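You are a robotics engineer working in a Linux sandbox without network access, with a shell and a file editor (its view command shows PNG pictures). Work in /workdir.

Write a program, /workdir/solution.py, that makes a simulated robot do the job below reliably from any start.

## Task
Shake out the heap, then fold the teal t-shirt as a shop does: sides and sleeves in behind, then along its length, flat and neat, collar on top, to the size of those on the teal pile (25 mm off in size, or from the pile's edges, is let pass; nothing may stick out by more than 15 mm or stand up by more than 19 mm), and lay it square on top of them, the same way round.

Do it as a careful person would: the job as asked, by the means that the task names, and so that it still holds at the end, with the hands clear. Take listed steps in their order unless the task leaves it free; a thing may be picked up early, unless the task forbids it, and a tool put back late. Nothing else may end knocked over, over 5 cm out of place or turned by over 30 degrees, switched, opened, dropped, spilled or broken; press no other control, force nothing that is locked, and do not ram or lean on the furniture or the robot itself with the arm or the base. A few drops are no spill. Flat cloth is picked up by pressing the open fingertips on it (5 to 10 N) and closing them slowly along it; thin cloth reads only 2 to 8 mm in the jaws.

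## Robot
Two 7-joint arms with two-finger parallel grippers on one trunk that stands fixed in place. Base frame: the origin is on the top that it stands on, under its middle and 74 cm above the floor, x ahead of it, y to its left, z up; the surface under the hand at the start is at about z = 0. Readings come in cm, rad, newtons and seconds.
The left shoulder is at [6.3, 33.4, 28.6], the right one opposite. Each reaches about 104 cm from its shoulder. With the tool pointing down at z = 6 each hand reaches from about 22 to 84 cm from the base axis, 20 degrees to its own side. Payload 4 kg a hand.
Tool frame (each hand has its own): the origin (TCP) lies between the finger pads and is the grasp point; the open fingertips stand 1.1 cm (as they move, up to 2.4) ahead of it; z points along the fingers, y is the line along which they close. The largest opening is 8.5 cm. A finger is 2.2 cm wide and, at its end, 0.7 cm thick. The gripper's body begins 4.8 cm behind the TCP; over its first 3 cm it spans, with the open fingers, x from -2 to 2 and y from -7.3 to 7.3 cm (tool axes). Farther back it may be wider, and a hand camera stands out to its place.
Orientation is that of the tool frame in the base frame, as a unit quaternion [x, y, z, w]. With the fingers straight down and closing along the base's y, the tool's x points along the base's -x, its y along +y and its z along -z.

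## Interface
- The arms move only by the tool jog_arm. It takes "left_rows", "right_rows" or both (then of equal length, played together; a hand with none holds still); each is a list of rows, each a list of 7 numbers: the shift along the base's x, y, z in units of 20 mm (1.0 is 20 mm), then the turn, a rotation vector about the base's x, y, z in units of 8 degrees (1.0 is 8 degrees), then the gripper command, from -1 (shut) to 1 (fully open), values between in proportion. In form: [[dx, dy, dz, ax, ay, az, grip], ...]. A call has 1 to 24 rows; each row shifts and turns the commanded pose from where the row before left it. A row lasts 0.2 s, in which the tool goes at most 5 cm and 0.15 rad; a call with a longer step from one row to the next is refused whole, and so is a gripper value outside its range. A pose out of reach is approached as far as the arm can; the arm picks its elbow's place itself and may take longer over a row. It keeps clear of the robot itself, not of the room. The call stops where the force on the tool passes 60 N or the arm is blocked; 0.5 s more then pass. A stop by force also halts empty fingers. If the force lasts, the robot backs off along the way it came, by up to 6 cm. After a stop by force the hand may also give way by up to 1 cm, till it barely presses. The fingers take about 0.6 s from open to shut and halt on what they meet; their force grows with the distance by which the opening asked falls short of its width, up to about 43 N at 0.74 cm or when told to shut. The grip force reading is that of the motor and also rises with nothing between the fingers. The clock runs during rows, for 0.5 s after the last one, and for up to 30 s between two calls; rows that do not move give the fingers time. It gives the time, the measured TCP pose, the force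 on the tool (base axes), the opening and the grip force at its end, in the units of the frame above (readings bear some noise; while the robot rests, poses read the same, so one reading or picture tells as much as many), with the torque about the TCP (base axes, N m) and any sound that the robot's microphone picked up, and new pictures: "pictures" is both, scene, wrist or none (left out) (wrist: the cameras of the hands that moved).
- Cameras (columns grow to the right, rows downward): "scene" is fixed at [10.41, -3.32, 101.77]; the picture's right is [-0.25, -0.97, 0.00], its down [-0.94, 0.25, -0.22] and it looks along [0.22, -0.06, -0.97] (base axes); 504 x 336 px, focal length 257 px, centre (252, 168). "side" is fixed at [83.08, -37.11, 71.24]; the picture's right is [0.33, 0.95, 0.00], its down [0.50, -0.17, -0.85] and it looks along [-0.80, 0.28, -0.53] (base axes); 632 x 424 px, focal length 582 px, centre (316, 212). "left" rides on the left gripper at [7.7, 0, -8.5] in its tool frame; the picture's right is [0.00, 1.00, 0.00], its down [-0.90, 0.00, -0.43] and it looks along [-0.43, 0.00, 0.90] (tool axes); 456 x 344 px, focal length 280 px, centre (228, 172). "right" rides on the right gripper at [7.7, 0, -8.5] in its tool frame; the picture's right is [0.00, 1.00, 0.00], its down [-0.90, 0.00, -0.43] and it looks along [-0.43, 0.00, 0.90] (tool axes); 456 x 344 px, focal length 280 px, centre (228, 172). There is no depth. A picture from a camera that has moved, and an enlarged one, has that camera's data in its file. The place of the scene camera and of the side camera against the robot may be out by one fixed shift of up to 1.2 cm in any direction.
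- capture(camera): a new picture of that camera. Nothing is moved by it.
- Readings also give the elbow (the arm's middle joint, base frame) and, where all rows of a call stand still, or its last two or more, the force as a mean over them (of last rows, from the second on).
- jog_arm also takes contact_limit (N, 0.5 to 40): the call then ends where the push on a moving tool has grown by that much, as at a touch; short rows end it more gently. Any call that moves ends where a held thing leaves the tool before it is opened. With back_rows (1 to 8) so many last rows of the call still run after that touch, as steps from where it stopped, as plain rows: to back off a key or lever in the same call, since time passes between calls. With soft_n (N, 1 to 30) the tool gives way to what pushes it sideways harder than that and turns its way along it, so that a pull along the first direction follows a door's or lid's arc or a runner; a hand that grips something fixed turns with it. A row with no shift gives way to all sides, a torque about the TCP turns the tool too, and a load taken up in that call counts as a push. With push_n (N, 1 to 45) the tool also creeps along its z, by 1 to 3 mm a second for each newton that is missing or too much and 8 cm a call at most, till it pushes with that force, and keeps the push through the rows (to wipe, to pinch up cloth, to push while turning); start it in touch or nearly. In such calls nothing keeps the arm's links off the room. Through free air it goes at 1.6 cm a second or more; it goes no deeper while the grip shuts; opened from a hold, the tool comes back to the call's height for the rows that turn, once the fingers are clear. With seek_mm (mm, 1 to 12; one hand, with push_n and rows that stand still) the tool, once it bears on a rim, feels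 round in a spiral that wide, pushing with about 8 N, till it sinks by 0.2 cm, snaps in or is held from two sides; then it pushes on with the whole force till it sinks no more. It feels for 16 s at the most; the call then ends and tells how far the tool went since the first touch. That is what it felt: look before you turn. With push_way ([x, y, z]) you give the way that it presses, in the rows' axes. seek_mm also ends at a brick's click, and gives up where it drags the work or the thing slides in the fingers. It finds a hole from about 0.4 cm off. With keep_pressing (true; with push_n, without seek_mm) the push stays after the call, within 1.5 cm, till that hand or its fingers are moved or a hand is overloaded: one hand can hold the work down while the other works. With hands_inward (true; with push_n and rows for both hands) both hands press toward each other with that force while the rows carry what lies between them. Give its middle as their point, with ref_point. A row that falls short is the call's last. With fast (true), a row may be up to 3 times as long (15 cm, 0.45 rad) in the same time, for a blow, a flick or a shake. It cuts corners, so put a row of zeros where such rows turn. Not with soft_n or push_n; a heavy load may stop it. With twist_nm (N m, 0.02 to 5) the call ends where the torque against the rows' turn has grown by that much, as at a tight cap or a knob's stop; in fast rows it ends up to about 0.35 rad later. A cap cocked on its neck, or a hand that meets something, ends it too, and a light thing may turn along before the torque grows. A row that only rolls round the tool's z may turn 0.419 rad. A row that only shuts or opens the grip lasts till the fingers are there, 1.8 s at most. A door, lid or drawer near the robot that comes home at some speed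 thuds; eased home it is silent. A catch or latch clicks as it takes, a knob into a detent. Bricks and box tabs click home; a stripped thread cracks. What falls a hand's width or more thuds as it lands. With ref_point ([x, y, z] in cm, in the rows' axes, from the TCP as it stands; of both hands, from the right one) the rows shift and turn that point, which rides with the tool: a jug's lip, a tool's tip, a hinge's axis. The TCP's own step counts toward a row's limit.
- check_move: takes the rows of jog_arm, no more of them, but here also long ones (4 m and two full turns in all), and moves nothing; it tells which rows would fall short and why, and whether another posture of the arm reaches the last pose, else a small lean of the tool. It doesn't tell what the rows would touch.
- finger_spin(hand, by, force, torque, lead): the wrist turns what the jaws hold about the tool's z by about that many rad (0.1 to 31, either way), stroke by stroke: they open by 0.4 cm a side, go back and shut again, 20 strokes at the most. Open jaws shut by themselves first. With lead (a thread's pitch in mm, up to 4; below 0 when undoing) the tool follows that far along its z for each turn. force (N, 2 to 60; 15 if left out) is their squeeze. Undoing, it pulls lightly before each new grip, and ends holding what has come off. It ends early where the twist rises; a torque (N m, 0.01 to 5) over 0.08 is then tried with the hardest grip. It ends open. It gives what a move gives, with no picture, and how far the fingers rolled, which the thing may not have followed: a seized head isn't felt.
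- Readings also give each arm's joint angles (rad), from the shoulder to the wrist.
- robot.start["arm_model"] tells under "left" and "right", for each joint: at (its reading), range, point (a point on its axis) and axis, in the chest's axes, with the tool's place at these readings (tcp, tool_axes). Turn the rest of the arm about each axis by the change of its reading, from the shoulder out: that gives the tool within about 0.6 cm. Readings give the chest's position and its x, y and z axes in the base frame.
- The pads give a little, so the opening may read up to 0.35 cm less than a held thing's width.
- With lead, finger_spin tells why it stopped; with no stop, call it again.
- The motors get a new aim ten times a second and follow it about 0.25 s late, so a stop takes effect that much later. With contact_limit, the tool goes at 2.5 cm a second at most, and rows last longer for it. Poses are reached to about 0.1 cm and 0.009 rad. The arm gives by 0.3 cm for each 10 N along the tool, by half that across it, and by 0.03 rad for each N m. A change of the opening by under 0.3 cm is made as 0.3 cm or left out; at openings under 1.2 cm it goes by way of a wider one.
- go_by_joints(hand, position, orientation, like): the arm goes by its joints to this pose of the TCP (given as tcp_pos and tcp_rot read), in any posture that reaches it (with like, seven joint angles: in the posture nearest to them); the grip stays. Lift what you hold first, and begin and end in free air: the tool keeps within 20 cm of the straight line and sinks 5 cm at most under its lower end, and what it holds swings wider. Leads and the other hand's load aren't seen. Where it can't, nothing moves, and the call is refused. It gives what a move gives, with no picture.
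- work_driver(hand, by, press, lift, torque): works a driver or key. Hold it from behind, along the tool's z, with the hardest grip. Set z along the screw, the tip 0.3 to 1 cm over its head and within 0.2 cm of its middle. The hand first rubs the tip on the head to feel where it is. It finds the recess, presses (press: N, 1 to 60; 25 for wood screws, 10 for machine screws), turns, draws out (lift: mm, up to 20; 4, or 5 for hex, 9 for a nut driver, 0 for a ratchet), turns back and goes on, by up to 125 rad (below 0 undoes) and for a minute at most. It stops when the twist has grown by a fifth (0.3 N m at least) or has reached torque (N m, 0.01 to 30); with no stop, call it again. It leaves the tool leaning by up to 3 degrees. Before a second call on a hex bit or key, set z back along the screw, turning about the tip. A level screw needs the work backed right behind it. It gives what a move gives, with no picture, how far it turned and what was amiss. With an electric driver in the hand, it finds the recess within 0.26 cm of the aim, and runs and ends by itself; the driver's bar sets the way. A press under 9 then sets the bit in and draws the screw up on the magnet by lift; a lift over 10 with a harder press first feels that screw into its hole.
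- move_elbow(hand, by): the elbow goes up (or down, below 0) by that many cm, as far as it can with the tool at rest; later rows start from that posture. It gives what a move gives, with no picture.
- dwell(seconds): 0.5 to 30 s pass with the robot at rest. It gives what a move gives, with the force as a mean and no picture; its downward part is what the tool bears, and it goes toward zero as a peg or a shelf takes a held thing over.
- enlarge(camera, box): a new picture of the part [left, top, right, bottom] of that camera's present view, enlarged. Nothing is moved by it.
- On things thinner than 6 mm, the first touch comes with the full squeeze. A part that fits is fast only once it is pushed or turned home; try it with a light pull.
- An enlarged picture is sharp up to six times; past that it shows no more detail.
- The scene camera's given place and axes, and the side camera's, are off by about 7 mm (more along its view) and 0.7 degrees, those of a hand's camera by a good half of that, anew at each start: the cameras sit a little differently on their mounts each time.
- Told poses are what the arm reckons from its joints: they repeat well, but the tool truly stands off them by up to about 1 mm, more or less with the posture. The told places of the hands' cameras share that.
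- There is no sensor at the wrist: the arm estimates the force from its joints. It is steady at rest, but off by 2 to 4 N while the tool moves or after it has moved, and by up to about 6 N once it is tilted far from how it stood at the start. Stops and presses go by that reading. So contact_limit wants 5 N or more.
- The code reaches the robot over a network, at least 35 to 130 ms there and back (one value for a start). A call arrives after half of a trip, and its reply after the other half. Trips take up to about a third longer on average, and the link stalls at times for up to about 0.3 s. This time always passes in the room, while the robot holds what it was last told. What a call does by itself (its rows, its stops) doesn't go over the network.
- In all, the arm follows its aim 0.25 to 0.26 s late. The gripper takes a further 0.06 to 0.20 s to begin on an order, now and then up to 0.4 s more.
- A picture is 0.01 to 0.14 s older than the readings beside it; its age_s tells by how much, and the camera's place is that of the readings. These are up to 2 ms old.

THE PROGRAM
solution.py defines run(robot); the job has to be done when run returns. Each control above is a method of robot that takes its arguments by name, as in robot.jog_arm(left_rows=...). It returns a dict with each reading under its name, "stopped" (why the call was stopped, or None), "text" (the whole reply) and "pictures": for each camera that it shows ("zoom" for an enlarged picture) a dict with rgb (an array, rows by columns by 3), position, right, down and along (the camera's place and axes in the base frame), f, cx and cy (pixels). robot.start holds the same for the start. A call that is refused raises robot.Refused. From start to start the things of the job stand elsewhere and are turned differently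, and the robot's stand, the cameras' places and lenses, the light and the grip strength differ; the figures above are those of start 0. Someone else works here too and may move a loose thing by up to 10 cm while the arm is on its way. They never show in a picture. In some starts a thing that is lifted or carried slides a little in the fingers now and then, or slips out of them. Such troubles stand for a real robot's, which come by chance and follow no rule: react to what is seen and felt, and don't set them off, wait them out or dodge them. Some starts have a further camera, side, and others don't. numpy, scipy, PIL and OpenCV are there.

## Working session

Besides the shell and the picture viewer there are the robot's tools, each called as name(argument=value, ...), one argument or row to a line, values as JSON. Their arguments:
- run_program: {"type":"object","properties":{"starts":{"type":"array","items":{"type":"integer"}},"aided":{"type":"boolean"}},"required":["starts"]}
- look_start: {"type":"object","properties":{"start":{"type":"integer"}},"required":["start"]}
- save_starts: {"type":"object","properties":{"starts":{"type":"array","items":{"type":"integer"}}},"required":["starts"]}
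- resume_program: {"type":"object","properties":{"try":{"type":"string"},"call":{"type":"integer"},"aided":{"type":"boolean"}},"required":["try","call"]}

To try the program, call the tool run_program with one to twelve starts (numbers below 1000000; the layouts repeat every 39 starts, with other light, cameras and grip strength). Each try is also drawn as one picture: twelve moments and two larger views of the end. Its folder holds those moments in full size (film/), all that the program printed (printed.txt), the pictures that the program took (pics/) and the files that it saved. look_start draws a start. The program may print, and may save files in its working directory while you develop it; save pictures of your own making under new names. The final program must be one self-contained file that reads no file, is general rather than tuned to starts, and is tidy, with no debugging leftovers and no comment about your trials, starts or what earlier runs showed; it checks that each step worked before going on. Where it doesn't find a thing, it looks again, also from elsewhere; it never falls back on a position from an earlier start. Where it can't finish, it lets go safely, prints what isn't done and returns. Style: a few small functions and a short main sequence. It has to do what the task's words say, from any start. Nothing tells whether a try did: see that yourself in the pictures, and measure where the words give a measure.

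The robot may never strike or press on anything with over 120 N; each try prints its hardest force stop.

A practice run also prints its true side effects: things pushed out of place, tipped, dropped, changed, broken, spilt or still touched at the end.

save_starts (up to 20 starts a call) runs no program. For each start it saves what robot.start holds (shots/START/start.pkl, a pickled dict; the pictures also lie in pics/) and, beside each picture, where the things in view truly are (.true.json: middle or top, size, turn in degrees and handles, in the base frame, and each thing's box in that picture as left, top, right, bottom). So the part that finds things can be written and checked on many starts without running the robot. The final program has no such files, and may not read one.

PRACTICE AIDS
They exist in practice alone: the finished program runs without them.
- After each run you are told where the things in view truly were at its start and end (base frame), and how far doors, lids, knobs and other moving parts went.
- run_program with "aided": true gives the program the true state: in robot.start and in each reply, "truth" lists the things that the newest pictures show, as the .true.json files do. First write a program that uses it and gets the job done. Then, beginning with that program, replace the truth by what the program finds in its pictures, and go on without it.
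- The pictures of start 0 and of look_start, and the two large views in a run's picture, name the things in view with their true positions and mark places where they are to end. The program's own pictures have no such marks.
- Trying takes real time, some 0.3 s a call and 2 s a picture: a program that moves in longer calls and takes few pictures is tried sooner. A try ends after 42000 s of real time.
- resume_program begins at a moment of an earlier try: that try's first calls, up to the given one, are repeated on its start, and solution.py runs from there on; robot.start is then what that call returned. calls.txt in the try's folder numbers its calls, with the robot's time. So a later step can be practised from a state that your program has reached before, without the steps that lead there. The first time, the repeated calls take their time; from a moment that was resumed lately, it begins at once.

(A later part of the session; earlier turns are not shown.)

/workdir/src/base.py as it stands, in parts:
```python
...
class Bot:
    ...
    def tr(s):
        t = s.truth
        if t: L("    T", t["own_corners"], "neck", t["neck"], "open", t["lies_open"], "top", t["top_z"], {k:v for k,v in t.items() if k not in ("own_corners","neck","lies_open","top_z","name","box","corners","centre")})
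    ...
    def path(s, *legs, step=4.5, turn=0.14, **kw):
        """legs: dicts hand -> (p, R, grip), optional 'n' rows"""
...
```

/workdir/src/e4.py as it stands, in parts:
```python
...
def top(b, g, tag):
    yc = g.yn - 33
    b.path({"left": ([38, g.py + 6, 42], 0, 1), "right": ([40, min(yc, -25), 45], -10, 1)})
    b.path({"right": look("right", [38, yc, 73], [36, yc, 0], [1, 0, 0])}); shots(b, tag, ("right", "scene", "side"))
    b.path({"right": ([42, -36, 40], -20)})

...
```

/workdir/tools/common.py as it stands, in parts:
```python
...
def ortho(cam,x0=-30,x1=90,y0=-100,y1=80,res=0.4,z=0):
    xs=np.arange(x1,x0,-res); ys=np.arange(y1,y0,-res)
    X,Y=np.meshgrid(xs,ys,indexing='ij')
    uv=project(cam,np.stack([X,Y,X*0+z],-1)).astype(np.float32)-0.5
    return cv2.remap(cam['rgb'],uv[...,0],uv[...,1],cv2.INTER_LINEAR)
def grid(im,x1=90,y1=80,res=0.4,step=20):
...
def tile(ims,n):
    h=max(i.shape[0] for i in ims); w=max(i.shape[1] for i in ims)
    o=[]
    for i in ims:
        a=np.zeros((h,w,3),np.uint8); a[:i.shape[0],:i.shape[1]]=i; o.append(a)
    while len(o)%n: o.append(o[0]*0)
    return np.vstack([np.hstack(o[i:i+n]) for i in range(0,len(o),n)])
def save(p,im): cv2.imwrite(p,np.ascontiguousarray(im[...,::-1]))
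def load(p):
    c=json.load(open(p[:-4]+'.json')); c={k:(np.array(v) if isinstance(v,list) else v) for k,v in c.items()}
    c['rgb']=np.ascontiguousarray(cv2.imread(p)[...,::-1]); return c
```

View /workdir/view/a.png

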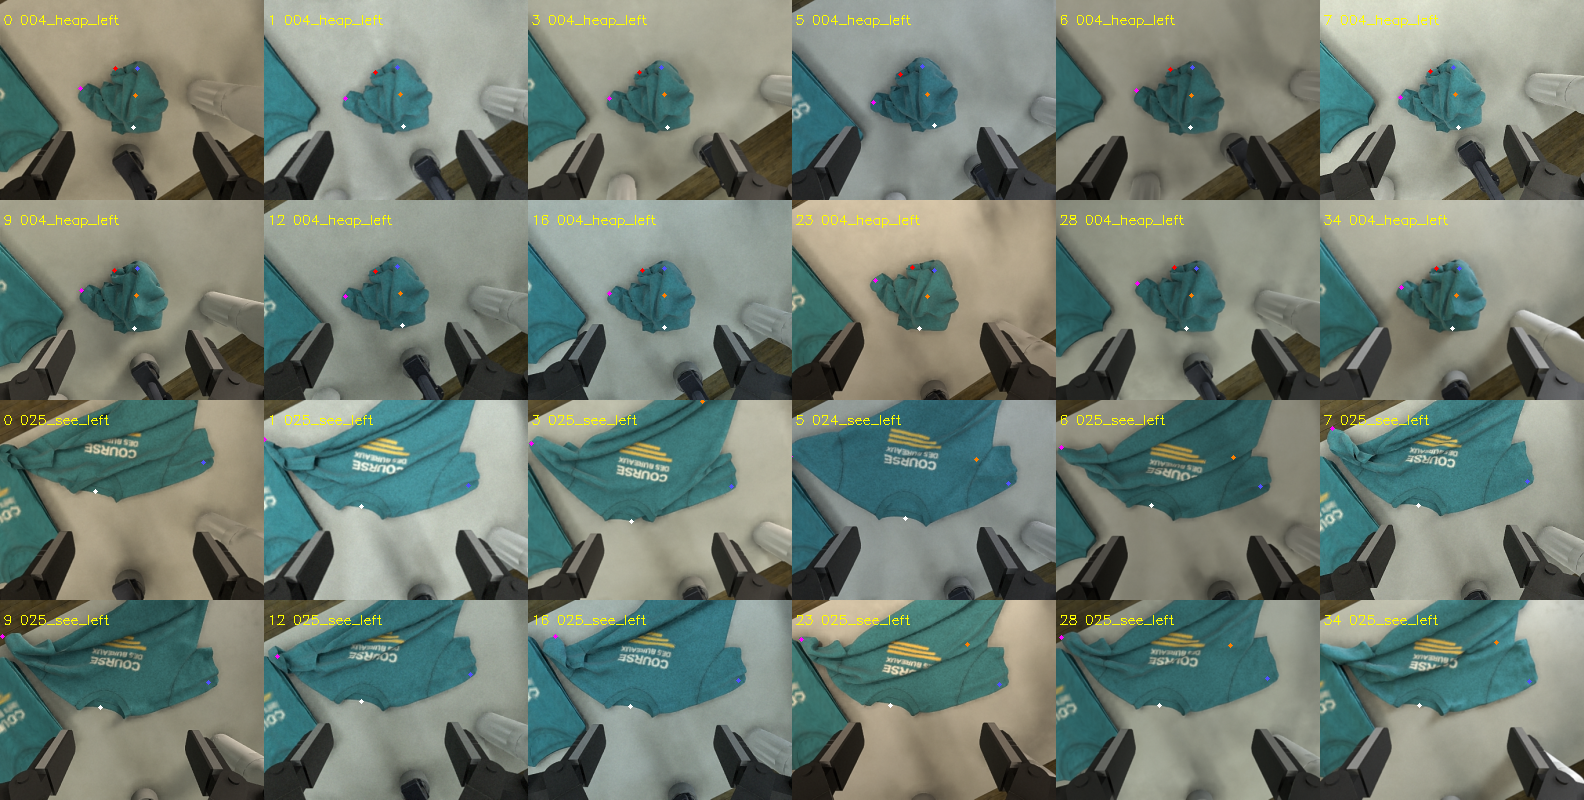

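View /workdir/view/b.png

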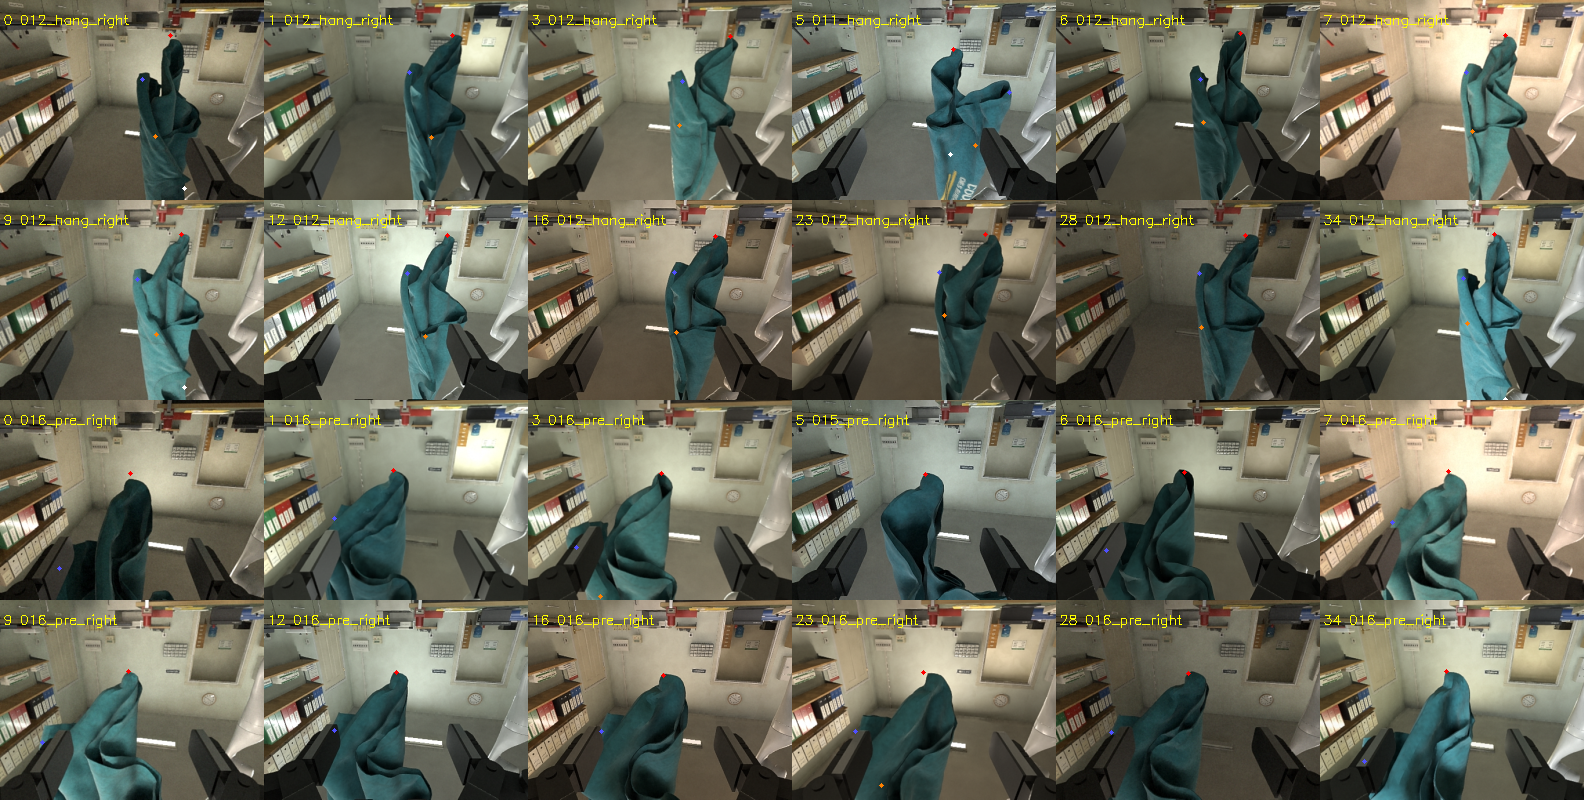

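```bash
cd /workdir; cat > /tmp/a.py <<'E'
import sys; sys.path.insert(0,'tools')
from common import *
import glob
ims=[]
for f,box,z in [('runs/007_start5/*flat2_right.pkl',(12,76,-56,22),.5),('runs/007_start6/*flat1_right.pkl',(12,76,-56,22),.5),('runs/007_start5/*see_left.pkl',(12,76,-46,32),.5),('runs/007_start1/*end_left.pkl',(12,76,-16,62),3.9)]:
    d=pickle.load(open(glob.glob(f)[0],'rb')); c=d['pic']; t=d['truth']; res=0.1
    im=ortho(c,*box,res,z); im=grid(im,box[1],box[3],res,10)
    for p in t['own_corners']+[t['neck']]:
        cv2.circle(im,(int((box[3]-p[1])/res),int((box[1]-p[0])/res)),3,(255,255,255),-1)
    ims.append(im)
save('view/a.png',tile(ims,2)); print({k:v for k,v in c.items() if k!='rgb'})
E
python /tmp/a.py
```

```text
{'position': array([53.32, 30.21, 57.98]), 'right': array([ 0.0038, -1.    ,  0.0012]), 'down': array([-0.9886, -0.0036,  0.1509]), 'along': array([-0.1509, -0.0018, -0.9886]), 'f': 279.6, 'cx': 228.0, 'cy': 172.0, 'age_s': 0.03}
```

View /workdir/view/a.png

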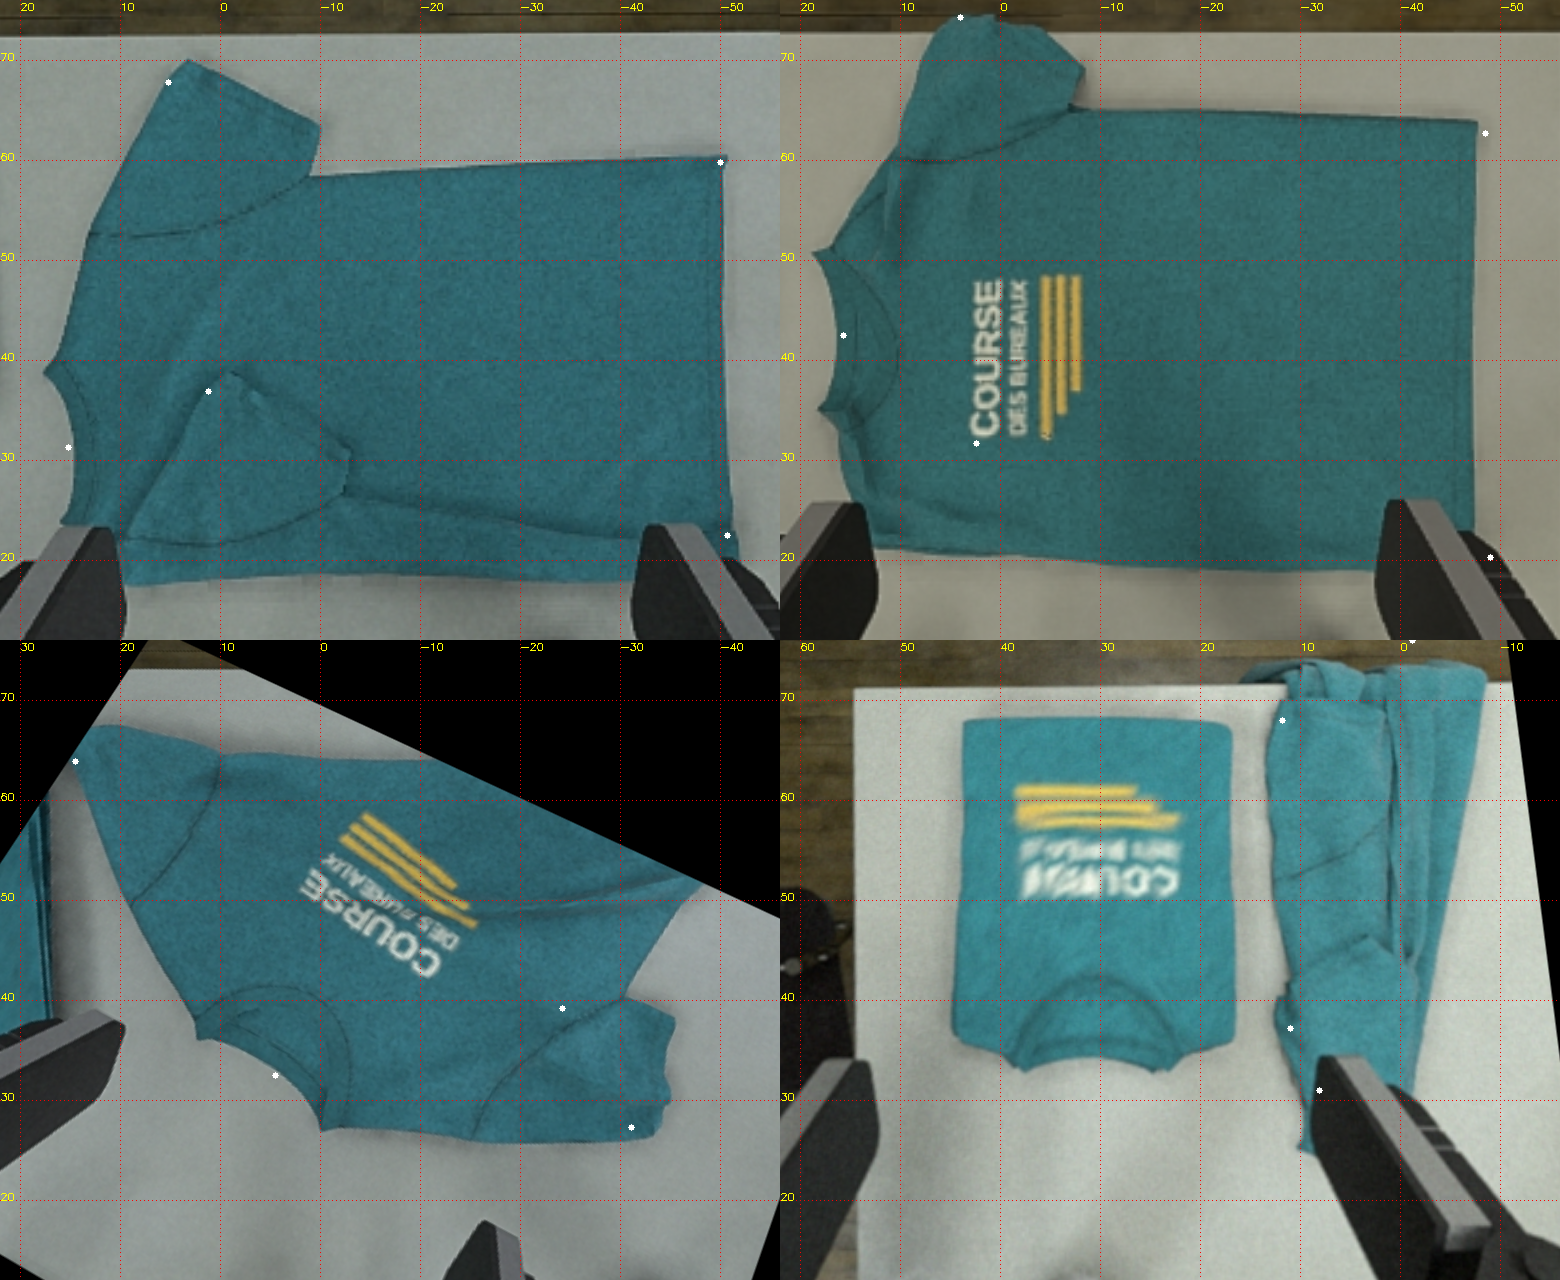

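```bash
cd /workdir; cat > src/core.py <<'E'
"""Shake out a heaped t-shirt, fold it like those on the pile and lay it on top of them.

Lengths are in cm and headings in degrees from the base's x. Places on the shirt are (u, v): u runs
from the collar's points to the hem and v from the middle to the side.
"""
from types import SimpleNamespace

import cv2
import numpy as np
from scipy import ndimage, optimize
from scipy.spatial.transform import Rotation

HANDS = ("left", "right")
SIDE = {"left": 1, "right": -1}
UP = np.array([0.0, 0.0, 1.0])
CELL = 0.3
CORNER = np.array([0.0, -90.0])

LENGTH, HALF_HEM, SLEEVE_END = 67.5, 22.7, 36.0
COLLAR = [(2.0, -9.7), (0.0, -7.7), (1.7, -4.5), (2.2, 0.0), (1.7, 4.5), (0.0, 7.7), (2.0, 9.7)]
SHOULDER = COLLAR + [(6.8, 20.8), (17.3, SLEEVE_END), (29.8, 29.6)]


class Trouble(Exception):
    """A step did not work."""


# ---------------------------------------------------------------- geometry

def unit(v):
    return np.asarray(v, float) / (np.linalg.norm(v) + 1e-12)


def way(heading):
    return np.array([np.cos(np.radians(heading)), np.sin(np.radians(heading)), 0.0])


def bearing(v):
    return np.degrees(np.arctan2(v[1], v[0]))


def at_height(p, z=0.0):
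    return np.array([p[0], p[1], z], float)


def tool(fingers, camera):
    """Tool orientation from the way the fingers point and the side that the camera is on."""
    z = unit(fingers)
    y = unit(np.cross(z, camera))
    return Rotation.from_matrix(np.column_stack([np.cross(y, z), y, z]))


def posture(hand, p, rot):
    """Joint angles that reach a pose with the elbow on top."""
    side, axes, upper, fore = SIDE[hand], rot.as_matrix(), 42.08, 31.44
    wrist = np.asarray(p, float) - 30.95 * axes[:, 2] - [6.0, 33.0 * side, 28.57]
    d, swing = np.linalg.norm(wrist), np.arctan2(wrist[1], wrist[0])
    q4 = np.arccos(np.clip((d * d - upper ** 2 - fore ** 2) / (2 * upper * fore), -1, 1))
    q2 = np.arccos(wrist[2] / d) - np.arctan2(fore * np.sin(q4), upper + fore * np.cos(q4))
    m = Rotation.from_euler("ZY", [swing, q2 + q4]).as_matrix().T @ axes * [-1, -1, 1]
    q5, q6, q7 = np.arctan2(m[1, 2], m[0, 2]), np.arccos(np.clip(m[2, 2], -1, 1)), np.arctan2(m[2, 1], -m[2, 0])
    if abs(q5) > 2.2:
        q5, q6, q7 = q5 - np.pi * np.sign(q5), -q6, q7 - np.pi * np.sign(q7)
    return np.array([-side * swing, q2, 0.0, q4, side * q5, q6, side * q7])


def aim(hand, p, camera, lean=0):
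    """Fingers as nearly down, or leaning outward by as nearly lean, as the arm can hold them at p."""
    if not isinstance(camera, Rotation):
        camera = tool(-UP, way(camera))
    axis = np.cross(unit([p[0] - 6.0, p[1] - 33.0 * SIDE[hand], 0.0]), UP)
    best = (-np.inf, None)
    for tilt in sorted(range(-60, 125, 3), key=lambda t: abs(t - lean)):
        rot = Rotation.from_rotvec(axis * np.radians(tilt)) * camera
        q = posture(hand, p, rot)
        room = min(2.36 - q[3], q[3] - 0.55, 1.86 - abs(q[5]), q[1] + 0.8)
        if room >= 0:
            return rot
        best = max(best, (room, rot), key=lambda b: b[0])
    return best[1]


def view_pose(eye, target, top=(1.0, 0.0, 0.0)):
    """Tool pose that puts a hand camera at eye, looking at target."""
    along = unit(np.subtract(target, eye))
    rot = tool(along, top) * Rotation.from_euler("y", 25.5, degrees=True)
    return np.asarray(eye, float) - rot.apply([7.7, 0.0, -8.5]), rot


def meeting_point(lines):
    """The point nearest to lines given as (point, direction)."""
    across = [np.eye(3) - np.outer(unit(d), unit(d)) for _, d in lines]
    return np.linalg.solve(sum(across), sum(a @ p for a, (p, _) in zip(across, lines)))


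# ---------------------------------------------------------------- seeing

def colours(pic):
    """Masks of the cloth, print included, and of the print's yellow, and the brightness."""
    r, g, b = cv2.split(cv2.GaussianBlur(np.asarray(pic["rgb"], np.float32), (0, 0), 0.9) + 1.5)
    teal = (r < 0.70 * g) & (b > 0.72 * g) & (b < 1.5 * g)
    teal = ndimage.binary_opening(teal)
    cloth = ndimage.binary_fill_holes(teal)
    return cloth, cloth & (r > 0.9 * g) & (b < 0.68 * g), g


def rays(pic, cols, rows):
    a, b = (np.asarray(cols) + 0.5 - pic["cx"]) / pic["f"], (np.asarray(rows) + 0.5 - pic["cy"]) / pic["f"]
    return np.multiply.outer(a, pic["right"]) + np.multiply.outer(b, pic["down"]) + pic["along"]


def largest(mask):
    labels, count = ndimage.label(mask)
    return labels == 1 + np.argmax(np.bincount(labels.ravel())[1:]) if count else mask


class Plan:
    """A picture redrawn as seen from straight above, true for what lies at height z."""

    def __init__(self, pic, z=0.5):
        self.eye = np.asarray(pic["position"], float)
        x, y = np.meshgrid(CORNER[0] + CELL * np.arange(310), CORNER[1] + CELL * np.arange(560), indexing="ij")
        self.xyz = np.stack([x, y, np.full_like(x, z)], -1)
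        d = self.xyz - self.eye
        depth = np.maximum(d @ pic["along"], 1e-3)
        cols, rows = (np.float32(pic[c] - 0.5 + pic["f"] * (d @ pic[axis]) / depth) for c, axis in (("cx", "right"), ("cy", "down")))
        cloth, yellow, light = (cv2.remap(np.float32(m), cols, rows, cv2.INTER_LINEAR) for m in colours(pic))
        self.cloth, self.yellow, self.light = cloth > 0.5, yellow > 0.5, light
        self.seen = light > 0

    def keep(self, mask):
        """Take only the largest piece of cloth within mask for the shirt."""
        self.seen &= mask | ~self.cloth
        self.cloth = largest(self.cloth & mask)
        self.yellow &= self.cloth
        if self.cloth.sum() * CELL ** 2 < 150:
            raise Trouble("the shirt is not in sight")
        return self

    def inside(self, box, margin):
        d = self.xyz - box.middle
        return ((abs(d @ way(box.heading)) < box.length / 2 + margin)
                & (abs(d @ way(box.heading + 90)) < box.width / 2 + margin))

    def sample(self, image, points):
        cells = (np.asarray(points)[..., :2] - CORNER) / CELL
        return ndimage.map_coordinates(image, np.moveaxis(cells, -1, 0), order=1, output=float)

    def rim(self):
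        return self.xyz[self.cloth & ~ndimage.binary_erosion(self.cloth)]

    def edge(self, start, direction):
        """Where the cloth ends on the way from a point on it."""
        line = start + np.outer(np.arange(0, 90, 0.1), direction)
        return line[np.argmax(self.sample(np.float32(self.cloth), line) < 0.5)]

    def fit(self, outline, headings):
        """Where a part of the shirt's outline lies best: origin, heading of u and how well, up to 1."""
        outline = np.asarray(outline, float)
        run = np.r_[0, np.cumsum(np.linalg.norm(np.diff(outline, axis=0), axis=1))]
        points = np.column_stack([np.interp(np.arange(0, run[-1], 0.8), run, c) for c in outline.T])
        inward = np.gradient(points, axis=0) @ [[0, -1], [1, 0]] / 0.8
        signed = cv2.GaussianBlur(np.float32(2.0 * self.cloth - 1) * self.seen, (0, 0), 0.5 / CELL)

        def score(origins, heading, band):
            axes = np.array([way(heading), way(heading + 90)])[:, :2]
            sides = [self.sample(signed, origins[..., None, :2] + (points + s * band * inward) @ axes) for s in (1, -1)]
            return np.minimum(sides[0], -sides[1]).mean(-1)

        rim = self.rim()[::2]
        tries = [(score(rim - 2.2 * way(h), h, 1.5), h) for h in headings]
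        scores, heading = max(tries, key=lambda t: t[0].max())
        first = np.r_[(rim[scores.argmax()] - 2.2 * way(heading))[:2], heading]
        best = optimize.minimize(lambda p: -score(p[:2], p[2], 0.8), first, method="Nelder-Mead",
                                 options={"initial_simplex": first + np.vstack([np.zeros(3), np.diag([1, 1, 3])]), "xatol": 0.05, "fatol": 1e-3}).x
        return at_height(best), best[2], score(best[:2], best[2], 1.5)


def lowest_ray(pic, holder):
    """The line of sight to the lowest tip of the cloth that hangs from holder."""
    cloth = colours(pic)[0]
    rows, cols = np.nonzero(cloth)
    d, to_holder = rays(pic, cols, rows), at_height(holder - pic["position"])
    points = d * (to_holder @ to_holder / np.maximum(d @ to_holder, 1e-6))[:, None]
    cloth[rows, cols] = np.linalg.norm(points[:, :2] - to_holder[:2], axis=1) < 24
    hanging = largest(cloth)[rows, cols]
    if hanging.sum() < 300:
        raise Trouble("no cloth hangs from the hand")
    points = points[hanging]
    return np.asarray(pic["position"], float), points[points[:, 2] < points[:, 2].min() + 1.0].mean(0) - 0.6 * UP


def box_round(plan):
    """The smallest rectangle round the cloth; its heading points from the collar past the print."""
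    middle, size, turn = cv2.minAreaRect(np.float32(plan.xyz[plan.cloth][:, :2]))
    middle, heading = at_height(middle), turn + (90 if size[1] > size[0] else 0)
    if plan.yellow.any() and (plan.xyz[plan.yellow].mean(0) - middle) @ way(heading) < 0:
        heading += 180
    return SimpleNamespace(middle=middle, heading=bearing(way(heading)), length=max(size), width=min(size))


def table_end(plan, axis, span):
    """Where the bright table top gives way to the floor, going forward (axis 0) or right (axis 1)."""
    across = plan.xyz[..., 1 - axis]
    light = np.where(plan.seen & ~plan.cloth & (across > span[0]) & (across < span[1]), plan.light, np.nan)
    known = np.isfinite(light).sum(1 - axis) > 20
    places = plan.xyz[..., axis].mean(1 - axis)[known]
    profile = np.nanmedian(np.compress(known, light, axis), 1 - axis)
    drop = np.gradient(ndimage.gaussian_filter1d(profile, 2)) * (1 if axis else -1)
    return places[np.argmax(np.where(abs(places) > 45, drop, 0))]
E
cat > /tmp/t1.py <<'E'
import sys,glob,pickle,time; sys.path.insert(0,'tools'); sys.path.insert(0,'src')
from common import *
from core import *
ld=lambda p:pickle.load(open(glob.glob(p)[0],'rb'))
ims=[]
def show(pl,pts,lines=()):
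    im=np.dstack([pl.light*0.8]*3).astype(np.uint8); im[pl.cloth]=(0,110,110); im[pl.yellow]=(255,255,0)
    c=lambda p:(int((p[1]-CORNER[1])/CELL),int((p[0]-CORNER[0])/CELL))
    for l in lines: cv2.polylines(im,[np.array([c(p) for p in l])],False,(255,0,0),1)
    for p in pts: cv2.circle(im,c(p),2,(255,255,255),-1)
    ims.append(im[30:270,60:450][::-1,::-1])
for s in (0,1,3,5,6,7,9,12,16,23,28,34):
    R=f'runs/007_start{s}/'; tr=json.load(open(f'shots/{s}/pics/000_scene.true.json'))['things'][1]
    pile=SimpleNamespace(middle=at_height(tr['centre']),heading=tr['yaw']-90,length=37.2,width=28.6)
    d=ld(R+'*heap_left.pkl'); pl=Plan(d['pic'],1); pl.keep(~pl.inside(pile,3)); c=pl.xyz[pl.cloth].mean(0); rim=pl.rim(); r=np.linalg.norm(rim-c,axis=1); tip=rim[r>r.max()-0.8].mean(0)
    o=f"{s} heap {np.round(tip-d['truth']['own_corners'][2],1)[:2]} r={r.max():.1f} 2nd={r[np.linalg.norm(rim-tip,axis=1)>9].max():.1f}"
    ds=[ld(R+f'*{t}_right.pkl') for t in ('hang','hang2','pre')]; ls=[lowest_ray(x['pic'],np.array(x['state']['left_tcp_pos'])) for x in ds]
    T=np.array(min(ds[2]['truth']['own_corners'],key=lambda p:p[2])); o+=f" tip {np.round(meeting_point(ls[:2])-T,1)} {np.round(meeting_point(ls)-T,1)} {np.round(meeting_point(ls[1:])-T,1)}"
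    d=ld(R+'*see_left.pkl'); t0=time.time(); pl=Plan(d['pic']); pl.keep(~pl.inside(pile,3)); 
    M=[(u,-v) for u,v in SHOULDER[::-1]]
    O,h,sc=pl.fit(M,range(-90,10,4)); dt=time.time()-t0; sc2=pl.fit(SHOULDER,range(-180,180,6))[2]
    o+=f" D {np.round(O+2.2*way(h)-d['truth']['neck'],1)[:2]} h={h:.0f} sc={sc:.2f}/{sc2:.2f} y={pl.yellow.sum()*CELL**2:.0f} {dt:.2f}s"
    show(pl,[d['truth']['neck']],[[O+u*way(h)+v*way(h+90) for u,v in M]])
    d=ld(R+'*strip_right.pkl'); pl=Plan(d['pic'],0); o+=f" far={table_end(pl,0,(-50,0)):.1f} right={table_end(pl,1,(25,55)):.1f}"
    print(o)
save('view/a.png',tile(ims,4))
E
python /tmp/t1.py
```

```text
0 heap [-1.7  1.3] r=15.9 2nd=14.0 tip [-0.5  3.8  1.5] [-0.5  2.1  1.4] [-0.7  1.2  1.3] D [0.4 0. ] h=-38 sc=0.89/0.46 y=3 0.08s far=57.0 right=-72.9
1 heap [-1.5  1.2] r=16.0 2nd=14.2 tip [-0.4  3.3  0.4] [-0.3  1.4  0.3] [-0.6 -0.1  0.2] D [-0.4 -0.2] h=-41 sc=0.88/0.34 y=26 0.07s far=72.9 right=-67.8
3 heap [-1.1  1.1] r=15.4 2nd=13.7 tip [ 0.1 -0.3  0.3] [0.1 0.2 0.3] [0.2 1.  0.4] D [4.5 1.4] h=-38 sc=0.51/0.22 y=36 0.07s far=72.3 right=-57.9
5 heap [-0.7  1.1] r=15.8 2nd=14.0 tip [-1.1 -1.1 -0.3] [-1.  -0.9 -0.3] [-0.9 -0.4 -0.2] D [1.  0.2] h=-34 sc=0.93/0.61 y=31 0.08s far=72.9 right=-58.2
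6 heap [-2.   1.7] r=16.2 2nd=14.2 tip [0.7 4.8 0. ] [0.6 2.4 0.1] [ 0.1  0.2 -0.2] D [-0.6 -0. ] h=-43 sc=0.84/0.47 y=43 0.07s far=73.2 right=-56.7
7 heap [-0.8  0.9] r=15.4 2nd=13.7 tip [-0.6  5.5  0.9] [-0.5  2.3  0.8] [-0.9  0.2  0.5] D [0.4 0.4] h=-39 sc=0.92/0.35 y=23 0.07s far=67.5 right=-67.8
9 heap [-1.4  0.7] r=15.7 2nd=13.8 tip [0.5 6.  0.5] [0.3 2.8 0.5] [-0.4 -0.1  0.2] D [-0.3 -0.4] h=-40 sc=0.90/0.38 y=22 0.07s far=67.2 right=-72.9
12 heap [-0.7  1.3] r=15.7 2nd=13.8 tip [0.  1.7 0.5] [-0.   1.6  0.5] [-0.1  1.4  0.5] D [0.5 0.4] h=-38 sc=0.90/0.40 y=13 0.06s far=61.8 right=-67.5
16 heap [-1.1  0.9] r=15.6 2nd=13.9 tip [-0.8 -2.1 -0.1] [-0.8 -0.7 -0.1] [-0.7 -0.1 -0.1] D [ 0.2 -0. ] h=-39 sc=0.89/0.39 y=21 0.07s far=72.6 right=-67.8
23 heap [-0.4  0.9] r=15.7 2nd=13.8 tip [-1.8  0.   0.2] [-1.7 -0.2  0.1] [-1.6  0.1  0.1] D [ 0.5 -0.3] h=-41 sc=0.90/0.42 y=50 0.07s far=72.3 right=-79.2
28 heap [-1.2  0.8] r=16.1 2nd=14.0 tip [-1.   1.5  0. ] [-0.9  0.6 -0. ] [-1.   0.1 -0.1] D [-0.3 -0.8] h=-38 sc=0.94/0.40 y=33 0.07s far=67.8 right=-73.8
34 heap [-0.7  1.5] r=15.9 2nd=13.9 tip [-0.1 10.3  1. ] [-0.3  4.8  0.9] [-1.2  1.1  0.4] D [ 0.1 -0. ] h=-40 sc=0.95/0.40 y=40 0.07s far=72.0 right=-77.7
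```

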